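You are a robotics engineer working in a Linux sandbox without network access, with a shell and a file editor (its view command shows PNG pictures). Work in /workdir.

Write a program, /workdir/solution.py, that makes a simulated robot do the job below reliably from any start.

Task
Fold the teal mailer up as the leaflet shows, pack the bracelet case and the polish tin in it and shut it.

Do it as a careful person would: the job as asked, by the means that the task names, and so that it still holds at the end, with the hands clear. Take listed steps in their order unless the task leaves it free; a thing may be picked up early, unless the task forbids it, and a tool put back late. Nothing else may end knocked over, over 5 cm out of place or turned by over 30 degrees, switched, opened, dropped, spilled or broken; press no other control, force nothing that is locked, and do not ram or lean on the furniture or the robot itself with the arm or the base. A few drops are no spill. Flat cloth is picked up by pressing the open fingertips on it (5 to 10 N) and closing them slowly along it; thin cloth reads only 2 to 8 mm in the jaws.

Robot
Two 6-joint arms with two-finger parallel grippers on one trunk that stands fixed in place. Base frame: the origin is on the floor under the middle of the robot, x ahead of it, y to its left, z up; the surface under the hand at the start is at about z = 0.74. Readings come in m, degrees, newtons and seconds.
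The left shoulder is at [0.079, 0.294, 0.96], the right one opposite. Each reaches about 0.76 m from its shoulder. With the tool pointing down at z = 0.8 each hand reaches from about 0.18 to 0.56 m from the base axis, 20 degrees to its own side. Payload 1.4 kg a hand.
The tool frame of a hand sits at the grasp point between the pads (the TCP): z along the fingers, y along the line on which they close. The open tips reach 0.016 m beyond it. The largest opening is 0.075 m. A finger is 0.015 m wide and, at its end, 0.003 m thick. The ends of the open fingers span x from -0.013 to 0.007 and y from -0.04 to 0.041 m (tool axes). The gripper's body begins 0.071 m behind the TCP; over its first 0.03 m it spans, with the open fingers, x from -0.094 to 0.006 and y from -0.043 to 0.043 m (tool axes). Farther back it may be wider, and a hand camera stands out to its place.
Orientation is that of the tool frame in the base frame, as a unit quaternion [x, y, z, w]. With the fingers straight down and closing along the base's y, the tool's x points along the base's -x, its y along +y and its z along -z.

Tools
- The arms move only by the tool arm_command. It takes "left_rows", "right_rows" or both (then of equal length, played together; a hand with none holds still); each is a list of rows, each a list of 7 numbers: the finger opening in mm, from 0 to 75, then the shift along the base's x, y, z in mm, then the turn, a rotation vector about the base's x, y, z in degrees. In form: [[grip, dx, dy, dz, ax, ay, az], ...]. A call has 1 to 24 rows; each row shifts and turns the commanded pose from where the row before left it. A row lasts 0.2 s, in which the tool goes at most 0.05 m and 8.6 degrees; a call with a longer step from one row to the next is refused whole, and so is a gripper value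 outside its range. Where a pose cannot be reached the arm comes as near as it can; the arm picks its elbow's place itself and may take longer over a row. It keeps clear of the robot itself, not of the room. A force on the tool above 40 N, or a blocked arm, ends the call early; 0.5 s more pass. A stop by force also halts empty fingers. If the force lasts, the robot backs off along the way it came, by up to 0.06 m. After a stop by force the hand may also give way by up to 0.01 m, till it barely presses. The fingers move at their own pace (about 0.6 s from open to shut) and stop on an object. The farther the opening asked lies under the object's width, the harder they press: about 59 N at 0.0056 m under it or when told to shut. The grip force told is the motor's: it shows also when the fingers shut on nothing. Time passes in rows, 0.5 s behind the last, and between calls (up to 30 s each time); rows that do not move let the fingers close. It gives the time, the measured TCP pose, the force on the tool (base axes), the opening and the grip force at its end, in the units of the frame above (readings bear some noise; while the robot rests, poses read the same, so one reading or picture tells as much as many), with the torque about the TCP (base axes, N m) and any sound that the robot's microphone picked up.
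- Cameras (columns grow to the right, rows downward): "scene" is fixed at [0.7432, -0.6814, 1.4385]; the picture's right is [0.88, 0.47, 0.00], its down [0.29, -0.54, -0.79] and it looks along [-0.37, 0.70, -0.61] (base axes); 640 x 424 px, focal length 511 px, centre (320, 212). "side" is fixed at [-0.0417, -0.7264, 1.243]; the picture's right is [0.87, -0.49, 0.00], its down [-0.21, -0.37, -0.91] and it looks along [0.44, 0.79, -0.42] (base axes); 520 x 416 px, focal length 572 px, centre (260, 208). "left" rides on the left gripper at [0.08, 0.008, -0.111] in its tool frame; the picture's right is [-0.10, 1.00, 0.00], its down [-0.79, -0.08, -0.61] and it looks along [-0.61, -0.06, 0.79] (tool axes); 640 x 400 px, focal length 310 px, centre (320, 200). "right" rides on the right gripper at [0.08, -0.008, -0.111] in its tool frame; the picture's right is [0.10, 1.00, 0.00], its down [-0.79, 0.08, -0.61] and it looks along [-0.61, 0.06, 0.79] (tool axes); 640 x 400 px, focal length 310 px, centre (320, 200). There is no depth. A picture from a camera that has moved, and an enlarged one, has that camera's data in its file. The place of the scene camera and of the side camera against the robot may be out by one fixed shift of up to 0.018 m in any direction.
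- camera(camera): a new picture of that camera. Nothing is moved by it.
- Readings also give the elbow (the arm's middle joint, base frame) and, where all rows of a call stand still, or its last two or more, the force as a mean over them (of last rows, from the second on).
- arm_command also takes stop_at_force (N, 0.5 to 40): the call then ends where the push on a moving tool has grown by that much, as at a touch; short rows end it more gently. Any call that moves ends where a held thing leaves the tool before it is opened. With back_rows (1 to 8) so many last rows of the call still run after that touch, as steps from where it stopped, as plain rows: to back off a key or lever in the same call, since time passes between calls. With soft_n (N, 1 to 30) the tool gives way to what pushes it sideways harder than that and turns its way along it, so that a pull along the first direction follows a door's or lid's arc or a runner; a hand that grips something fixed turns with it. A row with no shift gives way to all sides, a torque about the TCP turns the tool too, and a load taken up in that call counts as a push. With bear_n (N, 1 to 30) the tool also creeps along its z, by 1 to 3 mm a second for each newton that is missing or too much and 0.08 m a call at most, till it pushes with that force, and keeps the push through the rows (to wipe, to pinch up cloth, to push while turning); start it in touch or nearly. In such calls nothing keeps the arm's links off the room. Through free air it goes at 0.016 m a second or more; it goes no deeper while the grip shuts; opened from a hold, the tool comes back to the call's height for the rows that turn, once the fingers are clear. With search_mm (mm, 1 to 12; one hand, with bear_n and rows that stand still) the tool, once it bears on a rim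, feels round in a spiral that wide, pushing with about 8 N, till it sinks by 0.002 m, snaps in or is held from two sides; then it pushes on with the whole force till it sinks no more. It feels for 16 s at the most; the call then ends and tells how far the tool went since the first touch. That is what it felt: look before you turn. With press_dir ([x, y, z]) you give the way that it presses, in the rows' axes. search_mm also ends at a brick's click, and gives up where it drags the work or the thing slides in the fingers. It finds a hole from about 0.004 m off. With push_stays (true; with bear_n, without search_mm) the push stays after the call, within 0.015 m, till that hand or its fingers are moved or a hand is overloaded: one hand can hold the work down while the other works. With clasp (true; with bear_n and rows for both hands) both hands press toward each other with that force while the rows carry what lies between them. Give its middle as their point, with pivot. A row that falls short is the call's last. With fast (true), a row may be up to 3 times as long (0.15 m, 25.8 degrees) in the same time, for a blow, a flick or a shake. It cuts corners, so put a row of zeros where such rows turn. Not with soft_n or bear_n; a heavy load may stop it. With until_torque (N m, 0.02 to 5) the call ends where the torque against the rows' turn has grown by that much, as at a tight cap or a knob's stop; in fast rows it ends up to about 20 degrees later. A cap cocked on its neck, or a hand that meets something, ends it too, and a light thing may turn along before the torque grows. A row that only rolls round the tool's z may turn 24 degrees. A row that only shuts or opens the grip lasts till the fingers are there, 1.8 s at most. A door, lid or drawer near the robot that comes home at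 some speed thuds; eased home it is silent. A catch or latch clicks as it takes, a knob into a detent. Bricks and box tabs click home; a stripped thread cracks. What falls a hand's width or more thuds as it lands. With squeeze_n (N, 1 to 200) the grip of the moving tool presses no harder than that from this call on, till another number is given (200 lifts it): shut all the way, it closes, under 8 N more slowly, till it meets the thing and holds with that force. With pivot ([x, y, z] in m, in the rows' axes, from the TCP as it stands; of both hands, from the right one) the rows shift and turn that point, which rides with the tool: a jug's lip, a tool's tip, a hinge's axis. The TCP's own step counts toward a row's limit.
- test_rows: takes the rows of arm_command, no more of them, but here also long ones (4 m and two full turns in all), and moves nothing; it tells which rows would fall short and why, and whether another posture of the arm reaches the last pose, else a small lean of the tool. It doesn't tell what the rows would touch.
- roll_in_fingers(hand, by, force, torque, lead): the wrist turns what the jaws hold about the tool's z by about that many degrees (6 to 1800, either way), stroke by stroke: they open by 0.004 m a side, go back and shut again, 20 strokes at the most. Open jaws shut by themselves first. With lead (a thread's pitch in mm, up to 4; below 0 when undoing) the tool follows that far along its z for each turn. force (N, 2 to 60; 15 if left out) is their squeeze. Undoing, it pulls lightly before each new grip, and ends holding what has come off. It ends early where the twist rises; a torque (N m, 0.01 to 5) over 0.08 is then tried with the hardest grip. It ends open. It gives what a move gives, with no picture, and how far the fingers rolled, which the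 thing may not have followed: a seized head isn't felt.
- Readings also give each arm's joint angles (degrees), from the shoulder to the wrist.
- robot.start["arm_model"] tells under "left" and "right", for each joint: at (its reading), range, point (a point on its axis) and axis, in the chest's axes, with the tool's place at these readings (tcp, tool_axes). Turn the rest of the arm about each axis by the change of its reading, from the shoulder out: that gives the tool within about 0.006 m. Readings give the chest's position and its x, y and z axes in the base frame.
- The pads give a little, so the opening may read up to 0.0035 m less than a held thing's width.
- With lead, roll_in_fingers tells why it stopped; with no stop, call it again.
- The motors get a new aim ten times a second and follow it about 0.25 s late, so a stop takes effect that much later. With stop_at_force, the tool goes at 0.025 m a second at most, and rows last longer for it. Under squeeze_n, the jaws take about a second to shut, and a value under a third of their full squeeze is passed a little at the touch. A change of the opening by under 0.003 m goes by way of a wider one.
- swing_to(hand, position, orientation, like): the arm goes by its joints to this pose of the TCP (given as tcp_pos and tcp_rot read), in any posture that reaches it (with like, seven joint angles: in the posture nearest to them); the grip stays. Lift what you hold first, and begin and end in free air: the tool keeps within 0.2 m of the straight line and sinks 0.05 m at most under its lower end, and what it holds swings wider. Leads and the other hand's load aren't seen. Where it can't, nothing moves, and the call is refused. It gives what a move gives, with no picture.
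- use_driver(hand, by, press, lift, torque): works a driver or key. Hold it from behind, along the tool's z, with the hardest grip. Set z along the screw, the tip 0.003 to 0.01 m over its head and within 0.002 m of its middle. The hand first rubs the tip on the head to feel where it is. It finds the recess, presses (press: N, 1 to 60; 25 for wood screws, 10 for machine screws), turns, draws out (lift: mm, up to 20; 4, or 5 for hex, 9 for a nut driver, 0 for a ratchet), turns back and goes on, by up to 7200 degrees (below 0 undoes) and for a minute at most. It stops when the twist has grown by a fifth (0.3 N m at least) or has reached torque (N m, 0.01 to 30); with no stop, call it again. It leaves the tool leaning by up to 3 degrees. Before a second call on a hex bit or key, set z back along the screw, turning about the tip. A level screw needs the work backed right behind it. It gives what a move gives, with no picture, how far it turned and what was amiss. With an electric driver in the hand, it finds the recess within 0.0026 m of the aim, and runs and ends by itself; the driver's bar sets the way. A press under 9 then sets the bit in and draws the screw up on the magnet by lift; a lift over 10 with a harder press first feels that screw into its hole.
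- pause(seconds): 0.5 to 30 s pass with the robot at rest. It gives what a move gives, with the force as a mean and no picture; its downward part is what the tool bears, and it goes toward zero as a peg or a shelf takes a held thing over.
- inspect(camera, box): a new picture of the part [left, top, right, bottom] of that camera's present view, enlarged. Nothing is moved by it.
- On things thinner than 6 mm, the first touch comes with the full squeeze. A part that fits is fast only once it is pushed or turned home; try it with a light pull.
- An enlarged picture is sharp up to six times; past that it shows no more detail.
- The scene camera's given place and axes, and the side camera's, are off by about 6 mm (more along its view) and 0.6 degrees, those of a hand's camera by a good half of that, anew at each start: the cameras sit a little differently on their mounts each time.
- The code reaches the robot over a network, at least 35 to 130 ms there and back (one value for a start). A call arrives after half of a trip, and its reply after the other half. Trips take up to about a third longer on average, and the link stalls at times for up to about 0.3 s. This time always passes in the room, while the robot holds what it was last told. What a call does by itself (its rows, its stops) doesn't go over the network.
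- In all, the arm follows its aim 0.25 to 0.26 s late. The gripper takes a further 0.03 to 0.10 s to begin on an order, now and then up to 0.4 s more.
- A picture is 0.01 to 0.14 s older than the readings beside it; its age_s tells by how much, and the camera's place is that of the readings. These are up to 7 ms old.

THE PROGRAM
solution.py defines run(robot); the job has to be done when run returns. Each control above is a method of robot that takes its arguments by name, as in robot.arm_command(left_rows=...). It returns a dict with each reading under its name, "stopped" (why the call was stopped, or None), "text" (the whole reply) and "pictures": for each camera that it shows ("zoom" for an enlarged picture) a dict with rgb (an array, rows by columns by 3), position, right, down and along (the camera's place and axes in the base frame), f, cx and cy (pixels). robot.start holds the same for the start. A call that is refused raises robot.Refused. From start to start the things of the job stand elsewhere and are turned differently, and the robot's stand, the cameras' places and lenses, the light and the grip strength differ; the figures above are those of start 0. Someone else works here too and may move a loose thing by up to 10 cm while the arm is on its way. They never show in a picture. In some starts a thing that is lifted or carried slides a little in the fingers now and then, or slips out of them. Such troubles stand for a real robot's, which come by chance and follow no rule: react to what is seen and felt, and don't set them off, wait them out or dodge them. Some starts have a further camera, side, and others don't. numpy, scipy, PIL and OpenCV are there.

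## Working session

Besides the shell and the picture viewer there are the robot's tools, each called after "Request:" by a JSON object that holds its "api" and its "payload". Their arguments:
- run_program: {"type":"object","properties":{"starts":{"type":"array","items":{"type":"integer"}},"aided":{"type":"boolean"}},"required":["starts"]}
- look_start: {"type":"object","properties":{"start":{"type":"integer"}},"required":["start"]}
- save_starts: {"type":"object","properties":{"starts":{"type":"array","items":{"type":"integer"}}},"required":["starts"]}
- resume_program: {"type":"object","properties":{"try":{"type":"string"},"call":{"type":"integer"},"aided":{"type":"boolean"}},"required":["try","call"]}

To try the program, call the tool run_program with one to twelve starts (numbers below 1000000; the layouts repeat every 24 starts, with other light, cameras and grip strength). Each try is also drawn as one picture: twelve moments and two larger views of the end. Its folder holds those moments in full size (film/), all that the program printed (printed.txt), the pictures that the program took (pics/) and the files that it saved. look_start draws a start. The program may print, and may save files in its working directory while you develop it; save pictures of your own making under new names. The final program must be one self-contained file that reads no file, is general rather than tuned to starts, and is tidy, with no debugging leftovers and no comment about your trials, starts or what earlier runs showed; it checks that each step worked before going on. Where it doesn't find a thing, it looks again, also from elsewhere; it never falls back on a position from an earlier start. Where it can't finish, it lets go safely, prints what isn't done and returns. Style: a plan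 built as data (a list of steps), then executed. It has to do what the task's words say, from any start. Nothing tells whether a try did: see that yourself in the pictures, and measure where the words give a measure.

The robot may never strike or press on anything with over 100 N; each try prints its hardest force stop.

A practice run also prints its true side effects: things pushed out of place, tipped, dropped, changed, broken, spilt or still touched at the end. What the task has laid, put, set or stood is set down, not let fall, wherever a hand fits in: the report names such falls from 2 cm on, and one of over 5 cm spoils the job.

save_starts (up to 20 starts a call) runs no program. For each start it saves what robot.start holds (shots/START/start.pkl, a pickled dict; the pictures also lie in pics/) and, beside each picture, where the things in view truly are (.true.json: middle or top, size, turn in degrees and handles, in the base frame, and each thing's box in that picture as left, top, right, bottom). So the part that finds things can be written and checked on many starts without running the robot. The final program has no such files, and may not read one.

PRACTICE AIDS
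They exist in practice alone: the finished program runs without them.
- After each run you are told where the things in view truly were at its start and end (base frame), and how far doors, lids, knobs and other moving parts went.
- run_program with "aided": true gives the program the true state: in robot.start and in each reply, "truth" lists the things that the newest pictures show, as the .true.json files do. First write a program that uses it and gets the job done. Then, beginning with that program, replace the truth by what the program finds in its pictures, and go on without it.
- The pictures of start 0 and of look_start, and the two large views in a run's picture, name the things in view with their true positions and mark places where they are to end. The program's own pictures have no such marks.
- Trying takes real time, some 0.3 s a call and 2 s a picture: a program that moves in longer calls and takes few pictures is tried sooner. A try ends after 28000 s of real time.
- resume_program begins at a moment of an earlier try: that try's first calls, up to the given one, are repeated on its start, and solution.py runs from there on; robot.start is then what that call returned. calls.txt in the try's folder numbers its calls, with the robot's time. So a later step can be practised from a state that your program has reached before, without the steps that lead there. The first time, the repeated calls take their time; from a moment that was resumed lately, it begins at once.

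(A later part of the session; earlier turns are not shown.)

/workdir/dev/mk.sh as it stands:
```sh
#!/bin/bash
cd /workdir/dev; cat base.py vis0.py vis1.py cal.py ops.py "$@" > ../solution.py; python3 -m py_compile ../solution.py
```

```bash
cd /workdir && cat fin.sh mk.sh && wc -l src/*
```

```text
#!/bin/bash
# fin.sh: build the tidy solution.py
cd /workdir/src; python3 - <<'P'
import glob,re
parts=[''.join(l for l in open(f) if not l.rstrip().endswith('#dev')).strip('\n') for f in sorted(glob.glob('[a-g]_*.py'))]
open('../solution.py','w').write('\n\n\n'.join(parts)+'\n')
P
cd ..; python3 -m py_compile solution.py; grep -nE "log\(|peek|#dev" solution.py; wc solution.py; python3 -m pyflakes solution.py 2>/dev/null
#!/bin/bash
# mk.sh runfile [RUN:CALL ...]
cd /workdir/src; cat [a-g]_*.py y_dev.py /workdir/exp/lib.py /workdir/exp/$1.py > ../solution.py; shift
echo "STATES=[]" >> ../solution.py
for a in "$@"; do echo "STATES.append('$(base64 -w0 ../runs/${a%:*}/state${a#*:}.pkl)')" >> ../solution.py; done
python3 -m py_compile ../solution.py; ls -la ../solution.py
    88 src/a_geom.py
   146 src/b_robot.py
   181 src/c_card.py
   332 src/d_track.py
   646 src/e_ops.py
   141 src/f_pack.py
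   442 src/g_job.py
   102 src/y_dev.py
  2078 total
```

```bash
cd /workdir && grep -h "refused" runs/079*/log.txt runs/079*/printed.txt | cut -c1-300; grep -n "inspect" src/*.py
```

```text
!! trouble the robot refused a call (444 is not a number from 0 to 424)
src/b_robot.py:92:            reply = self.call('inspect', camera=camera, box=[int(b) for b in box])
src/y_dev.py:17:            if ex and name not in('camera','inspect'): log('  [%d]'%CALLS[0],' | '.join(ex)[:230])
```

```bash
cd /workdir && cat src/a_geom.py src/b_robot.py
```

```text
"""Fold the teal mailer, pack the bracelet case and the polish tin, and shut it.

Lengths are in mm and angles in degrees. The mailer's own frame lies in the middle of its floor:
N points to the side nearer the robot, V towards the lid and Z up.
"""
import re
from contextlib import suppress

import cv2
import numpy as np
from scipy.optimize import least_squares
from scipy.spatial.transform import Rotation

N, V, Z = np.eye(3)
TABLE = 740.0
HALF_CARD = 0.8
TIP = np.array([0.0, 0.0, 16.0])


# ---------------------------------------------------------------- geometry

def sind(a):
    return np.sin(np.radians(a))


def cosd(a):
    return np.cos(np.radians(a))


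def unit(v):
    v = np.asarray(v, float)
    return v / (np.linalg.norm(v, axis=-1, keepdims=True) + 1e-12)


def rot(vector):
    return cv2.Rodrigues(np.radians(np.asarray(vector, float)))[0]


def rotvec(R):
    return np.degrees(Rotation.from_matrix(R).as_rotvec())


def frame(R=np.eye(3), p=(0, 0, 0)):
    M = np.eye(4)
    M[:3, :3], M[:3, 3] = R, p
    return M


def inv(M):
    return frame(M[:3, :3].T, -M[:3, :3].T @ M[:3, 3])


def apply(M, points):
    return np.asarray(points, float) @ M[:3, :3].T + M[:3, 3]


def about(centre, vector, shift=0):
    """The motion that turns by a rotation vector about a point and then shifts."""
    R, centre = rot(vector), np.asarray(centre, float)
    return frame(R, centre - R @ centre + shift)


def steps(first, last, size):
    return np.linspace(first, last, int(abs(last - first) / size) + 2)


def gap(points, point):
    """Level distance from the convex hull of some points to another; below zero inside."""
    return -cv2.pointPolygonTest(cv2.convexHull(np.float32(points[:, :2])), (float(point[0]), float(point[1])), True)


def hand(at, bulk, along=-Z, side=None, opening=0):
    """Tool pose with the fingertips at a point, pointing along a direction, the wrist's bulk towards another.

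    With a side, it is the pad of the finger on that side that lies at the point.
    """
    z = unit(along)
    x = unit(np.dot(bulk, z) * z - bulk)
    R = np.array([x, np.cross(z, x), z]).T
    pad = 0 if side is None else np.sign(R[:, 1] @ side) * opening / 2
    return frame(R, np.asarray(at, float) - R @ (TIP + [0, pad, 0]))


def lean(towards, angle):
    """Direction of fingers that point down and, by an angle, towards a level direction."""
    return np.asarray(towards) * sind(angle) - Z * cosd(angle)


# ---------------------------------------------------------------- the robot

class Trouble(Exception):
    """A step could not be done."""


class Bump(Trouble):
    """A move was stopped by force."""


class Arm:
    JOINTS = [0, 1, 3, 4, 5, 6]
    STIFFNESS = np.array([70, 70, 70, 35, 10, 10.0])
    EASY_RANGE = np.array([[-140, -80, 36, -83, 10, -113], [160, 110, 141, 83, 170, 113]])

    def __init__(self, name, start):
        model = start['arm_model'][name]
        chest = frame(np.array(start['chest axes']).T, np.array(start['chest position']) * 1000)
        self.name, self.side = name, 1 if name == 'left' else -1
        self.zero = np.array(model['at'])[self.JOINTS]
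        self.points = apply(chest, np.array(model['point'])[self.JOINTS] * 1000)
        self.axes = unit(np.array(model['axis'])[self.JOINTS] @ chest[:3, :3].T)
        self.read(start)
        self.home, self.command, self.grip = self.pose.copy(), self.pose.copy(), 75.0
        self.easy_joints, self.shoulder = self.joints, self.points[0]
        self.lens_shift, self.load = np.zeros(3), None

    def read(self, reply):
        def get(key):
            return np.array(reply[f'{self.name}_{key}'])
        self.pose = frame(Rotation.from_quat(get('tcp_rot')).as_matrix(), get('tcp_pos') * 1000)
        self.joints = get('joint angles')[self.JOINTS]
        self.force, self.torque = get('wrist_force'), get('wrist_torque')
        self.width, self.squeeze = float(get('width')) * 1000, float(get('grasp_force'))

    def chain(self, joints):
        """Tool pose, joint axes and points on them at these joint angles."""
        M, axes, points = np.eye(4), [], []
        for axis, point, turn in zip(self.axes, self.points, joints - self.zero):
            axes.append(M[:3, :3] @ axis)
            points.append(apply(M, point))
            M = M @ about(point, axis * turn)
        return M @ self.home, np.array(axes), np.array(points)

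    def solve(self, goal, joints):
        """Joint angles for a tool pose, and whether they reach it."""
        for _ in range(30):
            M, axes, points = self.chain(joints)
            error = np.r_[goal[:3, 3] - M[:3, 3], 200 * cv2.Rodrigues(goal[:3, :3] @ M[:3, :3].T)[0].ravel()]
            if np.abs(error).max() < 0.05:
                break
            J = np.c_[np.cross(axes, M[:3, 3] - points), 200 * axes].T
            step = np.degrees(np.linalg.solve(J.T @ J + 25 * np.eye(6), J.T @ error))
            joints = joints + step * min(1, 25 / np.abs(step).max())
        return joints, np.abs(error).max() < 1

    def margin(self, *poses):
        """Degrees that the joints have to spare at the worst of these tool poses."""
        least, joints = np.inf, self.easy_joints
        for pose in poses:
            joints, reached = self.solve(pose, joints)
            if not reached:
                return -90.0
            least = min(least, (joints - self.EASY_RANGE[0]).min(), (self.EASY_RANGE[1] - joints).min())
        return least


class Link:
    """Calls to the robot; keeps the arms' readings and commanded poses."""

    def __init__(self, robot):
        self.robot = robot
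        self.arms = {name: Arm(name, robot.start) for name in ('left', 'right')}
        self.text, self.clicks = '', 0

    def call(self, control, **arguments):
        try:
            reply = getattr(self.robot, control)(**arguments)
        except self.robot.Refused as refusal:
            raise Trouble(f'the robot refused a call ({refusal})') from refusal
        if 'left_tcp_pos' in reply:
            self.text = reply['text']
            self.clicks += sum(line.count('click') for line in self.text.splitlines() if line.startswith('heard'))
            for arm in self.arms.values():
                arm.read(reply)
        return reply

    def picture(self, camera, box=None):
        if box is None:
            reply = self.call('camera', camera=camera)
        else:
            reply = self.call('inspect', camera=camera, box=[int(b) for b in box])
        return View(next(iter(reply['pictures'].values())))

    def follow(self, ways, step=35, turn=8, **options):
        """Lead each arm through its list of (commanded pose, opening); what cannot be reached is skipped."""
        paths, setbacks = {arm: self.divide(arm, way, step, turn) for arm, way in ways.items()}, 0
        while any(paths.values()) and setbacks < 4:
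            count = min(24, max(map(len, paths.values())))
            parts = {arm: (path + (path[-1:] or [(arm.command, arm.grip)]) * count)[:count] for arm, path in paths.items()}
            paths = {arm: path[count:] for arm, path in paths.items()}
            if not self.play(parts, options):
                paths = {arm: self.divide(arm, self.remainder(arm, parts[arm]) + path, step, turn) for arm, path in paths.items()}
                setbacks += 1

    @staticmethod
    def distance(A, B, step, turn):
        return max(np.linalg.norm(B[:3, 3] - A[:3, 3]) / step, np.linalg.norm(rotvec(B[:3, :3] @ A[:3, :3].T)) / turn)

    def divide(self, arm, way, step, turn):
        path, last, grip = [], arm.command, arm.grip
        for pose, opening in way:
            count = int(self.distance(last, pose, step, turn)) + 1
            spin, shift = rotvec(pose[:3, :3] @ last[:3, :3].T), pose[:3, 3] - last[:3, 3]
            for s in np.arange(1, count + 1) / count:
                path.append((about(last[:3, 3], s * spin, s * shift) @ last, grip + s * (opening - grip)))
            last, grip = pose, opening
        return path

    def remainder(self, arm, part):
        reached = int(np.argmin([self.distance(arm.command, pose, 1, 0.3) for pose, _ in part]))
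        return part[min(reached + 2 * ('out of reach' in self.text), len(part) - 1):]

    def play(self, parts, options):
        """One call; False if it ended early without a bump."""
        rows, lags = {}, {arm: frame(p=arm.command[:3, 3] - arm.pose[:3, 3]) for arm in parts}
        for arm, part in parts.items():
            rows[arm.name + '_rows'] = [
                [float(x) for x in (np.clip(grip, 0, 75), *(B[:3, 3] - A[:3, 3]), *rotvec(B[:3, :3] @ A[:3, :3].T))]
                for A, (B, grip) in zip([arm.command] + [pose for pose, _ in part], part)]
        stopped = self.call('arm_command', **rows, **options)['stopped']
        short = dict(re.findall(r'(left|right) hand out of reach[^:]*: row (\d+)', self.text))
        count = max(map(len, parts.values()))
        played = min(map(int, short.values()), default=count)
        for arm, part in parts.items():
            arm.command, arm.grip = part[played - 1]
            if arm.name in short:
                arm.command = min(arm.pose.copy(), lags[arm] @ arm.pose, key=lambda pose: self.distance(pose, arm.command, 1, 90))
        if not stopped:
            return played == count
        for arm in self.arms.values():
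            arm.command = arm.pose.copy()
        if 'left the tool' not in stopped and 'stop_at_force' not in options:
            raise Bump(stopped)
        return 'stop_at_force' in options
```

```bash
cd /workdir && cat src/d_track.py
```

```text
# ---------------------------------------------------------------- where everything is

class Tracker:
    """One Kalman estimate of the joints' offsets, the cameras' errors, the mailer's place and its creases."""
    PARTS = {'left': [2.5] * 6, 'right': [2.5] * 6,
             'left slack': [0.25] * 3 + [1.2] * 3, 'right slack': [0.25] * 3 + [1.2] * 3,
             'scene': [0.5] * 3 + [9] * 3, 'side': [0.5] * 3 + [9] * 3,
             'place': [2, 25, 25], 'creases': [0.01] * len(CREASES)}
    DOUBT = 15

    def __init__(self, link):
        self.link = link
        ends = np.cumsum([len(sigmas) for sigmas in self.PARTS.values()])
        self.at = {name: np.arange(end - len(sigmas), end) for (name, sigmas), end in zip(self.PARTS.items(), ends)}
        self.at.update({name: self.at['creases'][i:i + 1] for i, name in enumerate(CREASES)})
        self.x = np.zeros(ends[-1])
        self.P = np.diag(np.concatenate(list(self.PARTS.values())) ** 2.0)
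        self.pivot = {name: np.zeros(3) for name in link.arms}
        self.mirror = np.eye(4)
        self.random = np.random.default_rng(0)

    def __getitem__(self, name):
        values = self.x[self.at[name]]
        return values if len(values) > 1 else float(values[0])

    def sigma(self, name):
        return float(np.sqrt(np.diag(self.P)[self.at[name]].max()))

    def expect(self, name, value, sigma):
        at = self.at[name]
        self.x[at] = value
        self.P[at, :] = self.P[:, at] = 0
        self.P[at, at] = np.square(sigma)

    def loosen(self, name, sigma):
        self.P[self.at[name], self.at[name]] += np.square(sigma)

    def place(self, values=None):
        """The mailer's frame in the base frame; it is left-handed if the lid lies to the robot's left."""
        yaw, x, y = self['place'] if values is None else values
        return frame(rot(yaw * Z), (x, y, TABLE + HALF_CARD)) @ np.diag([-1, -self.mirror[1, 1], 1, 1])

    def slack(self, arm):
        values = self[arm.name + ' slack']
        return about(self.pivot[arm.name], values[:3], values[3:])

    def tool(self, arm):
        """Where the tool truly is, in the base frame."""
        true, read = arm.chain(arm.joints + self[arm.name])[0], arm.chain(arm.joints)[0]
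        return self.slack(arm) @ true @ inv(read) @ arm.pose

    def command(self, arm, goal, force=None, contact=TIP):
        """The pose to command so that the tool truly gets to a goal, bearing a force at a point of its own."""
        goal = inv(self.slack(arm)) @ goal
        joints, _ = arm.solve(goal, arm.joints + self[arm.name])
        true, axes, points = arm.chain(joints)
        if force is not None:
            give = np.cross(axes, apply(true, contact) - points) @ force / 1000 / arm.STIFFNESS
            for i in (5, 4, 3):
                goal = about(points[i], -np.degrees(give[i]) * axes[i]) @ goal
            goal = frame(p=-give[:3] @ np.cross(axes[:3], points[3] - points[:3]) - 0.3 * force) @ goal
        return arm.chain(joints - self[arm.name])[0] @ inv(true) @ goal

    def aim_view(self, view, camera):
        """Put a picture's camera where it is believed to be; list the state's screws that move it."""
        if camera not in self.link.arms:
            centre, values = view.given[:3, 3], self[camera]
            view.pose = about(centre, values[:3], values[3:]) @ view.given
            return self.free_screws(camera, centre)
        arm = self.link.arms[camera]
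        view.pose = self.tool(arm) @ frame(p=arm.lens_shift) @ inv(arm.pose) @ view.given
        _, axes, points = arm.chain(arm.joints + self[camera])
        return list(zip(self.at[camera], axes, points)) + self.free_screws(camera + ' slack', self.pivot[camera])

    def free_screws(self, name, centre):
        return list(zip(self.at[name], [*np.eye(3)] * 2, [centre] * 3 + [None] * 3))

    def robot_hulls(self, camera):
        hulls = []
        for arm in self.link.arms.values():
            parts = gripper_hulls(arm.width) + ([arm.load] if arm.load is not None else [])
            if arm.name != camera:
                parts += [box((-135, -5), (-40, 40), (-100, -230)), box((0, 100), (-22, 22), (-90, -140))]
                joints, cube = arm.chain(arm.joints + self[arm.name])[2], box(*[(-38, 38)] * 3)
                hulls += [np.r_[a + cube, b + cube] for a, b in zip(joints[1:4], joints[2:5])]
            hulls += [apply(self.tool(arm), part) for part in parts]
        return hulls

    def prepare(self, view, camera):
        screws = self.aim_view(view, camera)
        view.hide(self.robot_hulls(camera))
        return screws

    def linearise(self, view, camera):
        """The visible rim points, and how far each moves along its normal with each part of the state."""
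        screws = self.prepare(view, camera)
        place = self.place()
        frames = CARD.frames(place, self['creases'])
        rims = CARD.rims(view, frames)
        doubtful = CARD.carries[[self.sigma(name) > self.DOUBT for name in CREASES]].any(0)
        index, X, pixels, normals, outer = (values[~doubtful[CARD.panel[rims[0]]]] for values in rims)
        slope = np.stack([np.sum((view.project(X + 0.1 * d) - pixels) * normals, 1) * 10 for d in np.eye(3)], 1)

        def column(axis, point):
            return slope @ axis if point is None else np.radians(np.sum(slope * np.cross(axis, X - point), 1))
        J = np.zeros((len(index), len(self.x)))
        for i, axis, point in screws:
            J[:, i] = -column(axis, point)
        for i, axis, point in zip(self.at['place'], (Z, N, V), (place[:3, 3], None, None)):
            J[:, i] = column(axis, point)
        for k, name in enumerate(CREASES):
            M, (_, point, axis, _) = frames[k + 1], PANELS[name]
            turn = column(M[:3, :3] @ axis * self.mirror[1, 1], apply(M, point))
            J[:, self.at[name][0]] = turn * CARD.carries[k, CARD.panel[index]]
        return index, pixels, normals, outer, J

    def search(self, view, pixels, normals, outer, A, start, spread):
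        """Cross-entropy search for the whitened state that lays the rims on the picture's edges."""
        _, sizes, basis = np.linalg.svd(A, full_matrices=False)
        basis = basis[sizes * spread > 0.4 * np.sqrt(min(len(A), 30))]
        if not len(basis):
            return start
        effect, origin = A @ basis.T, basis @ start
        reach = int(np.clip(3.2 * spread * np.linalg.norm(effect, axis=1).max(), 8, 110))
        found = view.evidence(pixels, normals, outer, np.arange(-reach, reach + 1.0)).astype(np.float32)
        levels = np.array([cv2.GaussianBlur(cv2.dilate(found, np.ones((1, 2 * w + 1), np.uint8)), (4 * w + 1, 1), 0.7 * w)
                           for w in (1, 2, 4, 8, 16)])
        levels[..., [0, -1]] = 0
        mean, cov, rows = np.zeros(len(basis)), np.eye(len(basis)) * spread ** 2, np.arange(len(A))
        for _ in range(12):
            tries = self.random.multivariate_normal(mean, cov, 500)
            offsets = tries @ effect.T
            level = np.clip(np.log2(0.3 * offsets.std(0) + 1e-3), 0, 4).round().astype(int)
            hits = levels[level, rows, np.clip(offsets.round().astype(int) + reach, 0, 2 * reach)]
            best = tries[np.argsort(0.5 * np.sum((origin + tries) ** 2, 1) - 0.35 * hits.sum(1))[:45]]
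            mean, cov = best.mean(0), 0.75 * np.atleast_2d(np.cov(best.T)) + 0.25 * cov
        return start + mean @ basis

    def update(self, view, camera):
        """Fit the mailer's rims to a picture. A poor fit is dropped. Returns the share of the rims that were found."""
        if camera in self.link.arms:
            self.expect(camera + ' slack', 0, self.PARTS[camera + ' slack'])
            self.loosen(camera, 0.08)
            self.pivot[camera] = apply(self.tool(self.link.arms[camera]), TIP)
        values, vectors = np.linalg.eigh(self.P)
        root, prior, state = vectors * np.sqrt(values.clip(0)), self.x.copy(), np.zeros(len(self.x))
        for spread in (1.3, 0.4, 0, 0, 0):
            index, pixels, normals, outer, J = self.linearise(view, camera)
            if len(index) < 25:
                self.x = prior
                return 0.0
            A = J @ root
            if spread:
                state = self.search(view, pixels, normals, outer, A, state, spread)
            else:
                offsets = np.arange(-5, 5.1)
                found = view.evidence(pixels, normals, outer, offsets) * np.exp(-offsets ** 2 / 30)
                error = offsets[found.argmax(1)]
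                error = error + view.rim(pixels + error[:, None] * normals, normals)
                good, line = (found.max(1) > 0.25) & (abs(error) < 3.5), CARD.line[index]
                count = np.bincount(line, good)
                good &= ((count >= 3) & (count > 0.45 * np.bincount(line)))[line]
                blur = 0.25 + 0.3 * np.linalg.norm(J[:, self.at['place'][1:]], axis=1)
                weight = good / (0.5 + count[line] * blur ** 2 / 3) / (1 + (error / 1.5) ** 2)
                information = np.eye(len(state)) + A.T @ (A * weight[:, None])
                state = np.linalg.solve(information, A.T @ (weight * (error + A @ state)))
            self.x = prior + root @ state
        share = float(np.mean(good & (abs(error) < 2)))
        if share < 0.45 or good.sum() < 20:
            self.x = prior
            return 0.0
        self.P = root @ np.linalg.solve(information, root.T)
        return share

    def scan(self, view, camera, name, angles):
        """How well a fitted picture agrees with each of these angles of a crease."""
        self.aim_view(view, camera)
        scores, creases = [], self['creases'].copy()
        for angle in angles:
            creases[CREASES.index(name)] = angle
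            _, _, pixels, normals, outer = CARD.rims(view, CARD.frames(self.place(), creases))
            offsets = np.arange(-5, 5.1)
            found = view.evidence(pixels, normals, outer, offsets) * np.exp(-offsets ** 2 / 60)
            scores.append(np.sum(found.max(1) - 0.4))
        return np.array(scores)

    def find_lens(self, arm):
        """Shift a hand's camera on its mount so that it sees the open fingertips where they are."""
        view = self.link.picture(arm.name, (200, 115, 440, 215))
        view.pose = mount = inv(arm.pose) @ view.pose
        tips, seen = [np.array([5.5, s * (arm.width / 2 + 1.3), 15.6]) for s in (-1, 1)], []
        for tip in tips:
            left, top = np.maximum(np.int32(view.project(tip)) - 70, 0)
            window = view.rgb[top:top + 170, left:left + 140].max(2)
            dark = np.uint8(window < np.percentile(window, (5, 60)).mean())
            _, labels, stats, _ = cv2.connectedComponentsWithStats(dark)
            finger = labels == 1 + stats[1:, 4].argmax()
            row = np.flatnonzero(finger.any(1))[0]
            seen.append([left + np.nonzero(finger[row:row + 3])[1].mean(), top + row - 0.5])

        def errors(shift):
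            view.pose = frame(p=shift) @ mount
            return np.r_[(view.project(tips) - seen).ravel(), shift / 4]
        fit = least_squares(errors, np.zeros(3))
        good = np.abs(fit.fun[:4]).max() < 4 and np.abs(fit.x).max() < 11
        if good:
            arm.lens_shift = fit.x
        return good

    def find_mailer(self, view, camera, mirrors, near):
        """Match the mailer's silhouette, as it would look near a place, all over the table: (score, mirror, yaw, x, y)."""
        self.prepare(view, camera)
        cell, corner = 4.0, np.array([-50.0, -700.0])
        grid = level_grid(corner, cell, (260, 350), TABLE)
        pixels = view.project(grid)
        known = sample(1 - view.hidden, pixels) * (view.depth(grid) > 50)
        seen = np.float32(known * np.clip((sample(view.teal, pixels) - 0.13) / 0.05, -1, 1))
        best = (-np.inf,)
        for mirror in mirrors:
            for yaw in range(-48, 49, 3):
                place = frame(rot(yaw * Z), (*near, TABLE)) @ np.diag([-1, -mirror, 1, 1])
                shape = np.zeros((165, 165), np.uint8)
                for M, (_, _, _, outline) in zip(CARD.frames(place, self['creases']), PANELS.values()):
                    corners = view.on_level(view.project(apply(M, np.pad(outline, ((0, 0), (0, 1))))), TABLE)
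                    cv2.fillPoly(shape, [np.int32(((corners[:, :2] - near) / cell + 82).clip(-999, 999)[:, ::-1] * 8)], 1, shift=3)
                pattern = np.float32(2.0 * shape - cv2.dilate(shape, np.ones((13, 13), np.uint8)))
                _, score, _, (j, i) = cv2.minMaxLoc(cv2.matchTemplate(seen, pattern, cv2.TM_CCORR) / np.abs(pattern).sum())
                best = max(best, (score, mirror, yaw, *(corner + cell * (np.array([i, j]) + 82))))
        return best


class Table:
    """Which spots of the table have been seen bare, and where its near edge runs."""
    CELL, CORNER, SHAPE = 3.0, np.array([90.0, -600.0]), (190, 400)

    def __init__(self):
        self.grid = level_grid(self.CORNER, self.CELL, self.SHAPE, TABLE)
        self.bare = np.zeros(self.SHAPE, bool)
        self.edges = []

    def add(self, view, mailer_x):
        pixels, (x, y, _) = view.project(self.grid), self.grid.transpose(2, 0, 1)
        known = (sample(1 - view.hidden, pixels) > 0.99) & (view.depth(self.grid) > 50) & (sample(view.teal, pixels) < 0.1)
        known = cv2.erode(np.uint8(known), np.ones((7, 3), np.uint8)) > 0
        colour = np.log(sample(view.rgb, pixels) + 12)
        surely = known & (abs(x - mailer_x) < 80) & (abs(y) < 450)
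        if surely.sum() < 300:
            return
        odd = colour - np.median(colour[surely], 0)
        bare = known & (abs(odd.mean(2)) < 0.3) & (np.ptp(odd, axis=2) < 0.12)
        self.bare |= bare
        behind = np.roll(bare, -3, 0) & np.roll(bare, -7, 0) & known
        step = abs(np.roll(colour, -2, 0) - np.roll(colour, 2, 0)).max(2) > 0.1
        share = (step & behind).sum(1) / (behind.sum(1) + 20) * (x[:, 0] < mailer_x - 50)
        if share.max() > 0.45:
            last = np.flatnonzero(share > 0.45)[-1]
            near = slice(max(last - 4, 0), last + 2)
            self.edges.append((np.average(x[near, 0], weights=share[near]), (step & behind)[near].sum()))

    def edge(self):
        if not self.edges:
            return float(self.grid[(self.bare.sum(1) > 60).argmax(), 0, 0])
        xs, weights = np.array(self.edges).T
        support = (abs(xs[:, None] - xs) < 15) * weights
        return float(np.average(xs, weights=support[support.sum(1).argmax()]))

    def covered(self, points):
        """The share of these points at which the table was not seen bare."""
        i, j = np.int32((points[:, :2] - self.CORNER) / self.CELL).clip(0, np.array(self.SHAPE) - 1).T
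        return 1 - self.bare[i, j].mean()


def red_tint(red, green, blue):
    excess = red - np.maximum(green, blue)
    return excess * (excess > np.minimum(0.35 * red + 8, 0.6 * red + 1.5)) * (abs(green - blue) < 0.25 * excess + 10)


def blue_tint(red, green, blue):
    excess = blue - np.maximum(red, green)
    return excess * (excess > 0.14 * blue + 6)


class Thing:
    """A flat thing to be packed, known by the colour and shape of its top."""
    HEIGHT = 17

    def __init__(self, name, length, width, tint):
        self.name, self.length, self.width, self.tint = name, length, width, tint
        self.round = length == width
        turns = np.arange(0, 360, 15)
        self.outline = (np.c_[cosd(turns), sind(turns), 0 * turns] if self.round
                        else np.array([(1, 1, 0), (-1, 1, 0), (-1, -1, 0), (1, -1, 0)])) * [length / 2, width / 2, 0]
        self.pose, self.in_hand, self.ruled_out, self.edge = None, None, [], 150

    def footprint(self):
        return apply(self.pose, self.outline)

    def match(self, view, plane, span, cell, yaws):
        """The best place for the top in a plane, and its score: about the share of the top that is seen there."""
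        count = int(2 * span / cell) + 1
        grid = apply(plane, level_grid(np.array([-span, -span]), cell, (count, count), 0))
        pixels = view.project(grid)
        known = sample(1 - view.hidden, pixels) * (view.depth(grid) > 30)
        colours = sample(view.rgb, pixels).transpose(2, 0, 1)
        tint, lit = self.tint(*colours) * known, np.clip(colours.max(0) / 20 - 0.6, 0, 1)
        tint *= (grid[..., 0] > self.edge - 25) & (grid[..., 0] < 760) & (abs(grid[..., 1]) < 620)
        for point in self.ruled_out:
            tint *= np.linalg.norm(grid - point, axis=2) > 45
        if np.count_nonzero(tint) * cell ** 2 < 250:
            return 0.0, plane
        shaded = np.linalg.norm(grid - view.pose[:3, 3], axis=2) < 290
        top = np.uint8(tint > np.where(shaded, 0.04, 0.5) * np.percentile(tint[tint > 0], 70))
        for contour in cv2.findContours(top, cv2.RETR_EXTERNAL, cv2.CHAIN_APPROX_SIMPLE)[0]:
            cv2.fillConvexPoly(top, cv2.convexHull(contour), 1)
        seen, half, best = np.float32(known * np.where(top, 1, -lit)), int((0.53 * self.length + 10) / cell), (0.0, plane)
        for yaw in [0] if self.round else yaws:
            corners = (self.outline @ rot(yaw * Z).T)[:, 1::-1] * (0.88 if self.round else 0.98) / cell + half
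            inside = cv2.fillPoly(np.zeros((2 * half + 1,) * 2, np.uint8), [np.int32(corners * 16)], 1, shift=4)
            ring = cv2.dilate(inside, np.ones((int(12 / cell) | 1,) * 2, np.uint8)) - inside
            scores = (cv2.matchTemplate(seen, np.float32(inside), cv2.TM_CCORR)
                      - cv2.matchTemplate(np.float32(top), np.float32(ring), cv2.TM_CCORR)) / inside.sum()
            _, score, _, (j, i) = cv2.minMaxLoc(cv2.GaussianBlur(scores, (0, 0), 1.5 / cell))
            if score > best[0]:
                best = score, plane @ frame(rot(yaw * Z), ((i + half) * cell - span, (j + half) * cell - span, 0))
        return best

    def spot(self, view, near=(450, 0), span=660):
        """Look for the thing lying at the table's level: (score, pose)."""
        score, pose = self.match(view, frame(p=(*near, TABLE + self.HEIGHT)), span, 3, range(0, 180, 6))
        return self.match(view, pose, 95, 1, range(-5, 6)) if score > 0.25 else (0.0, pose)
```

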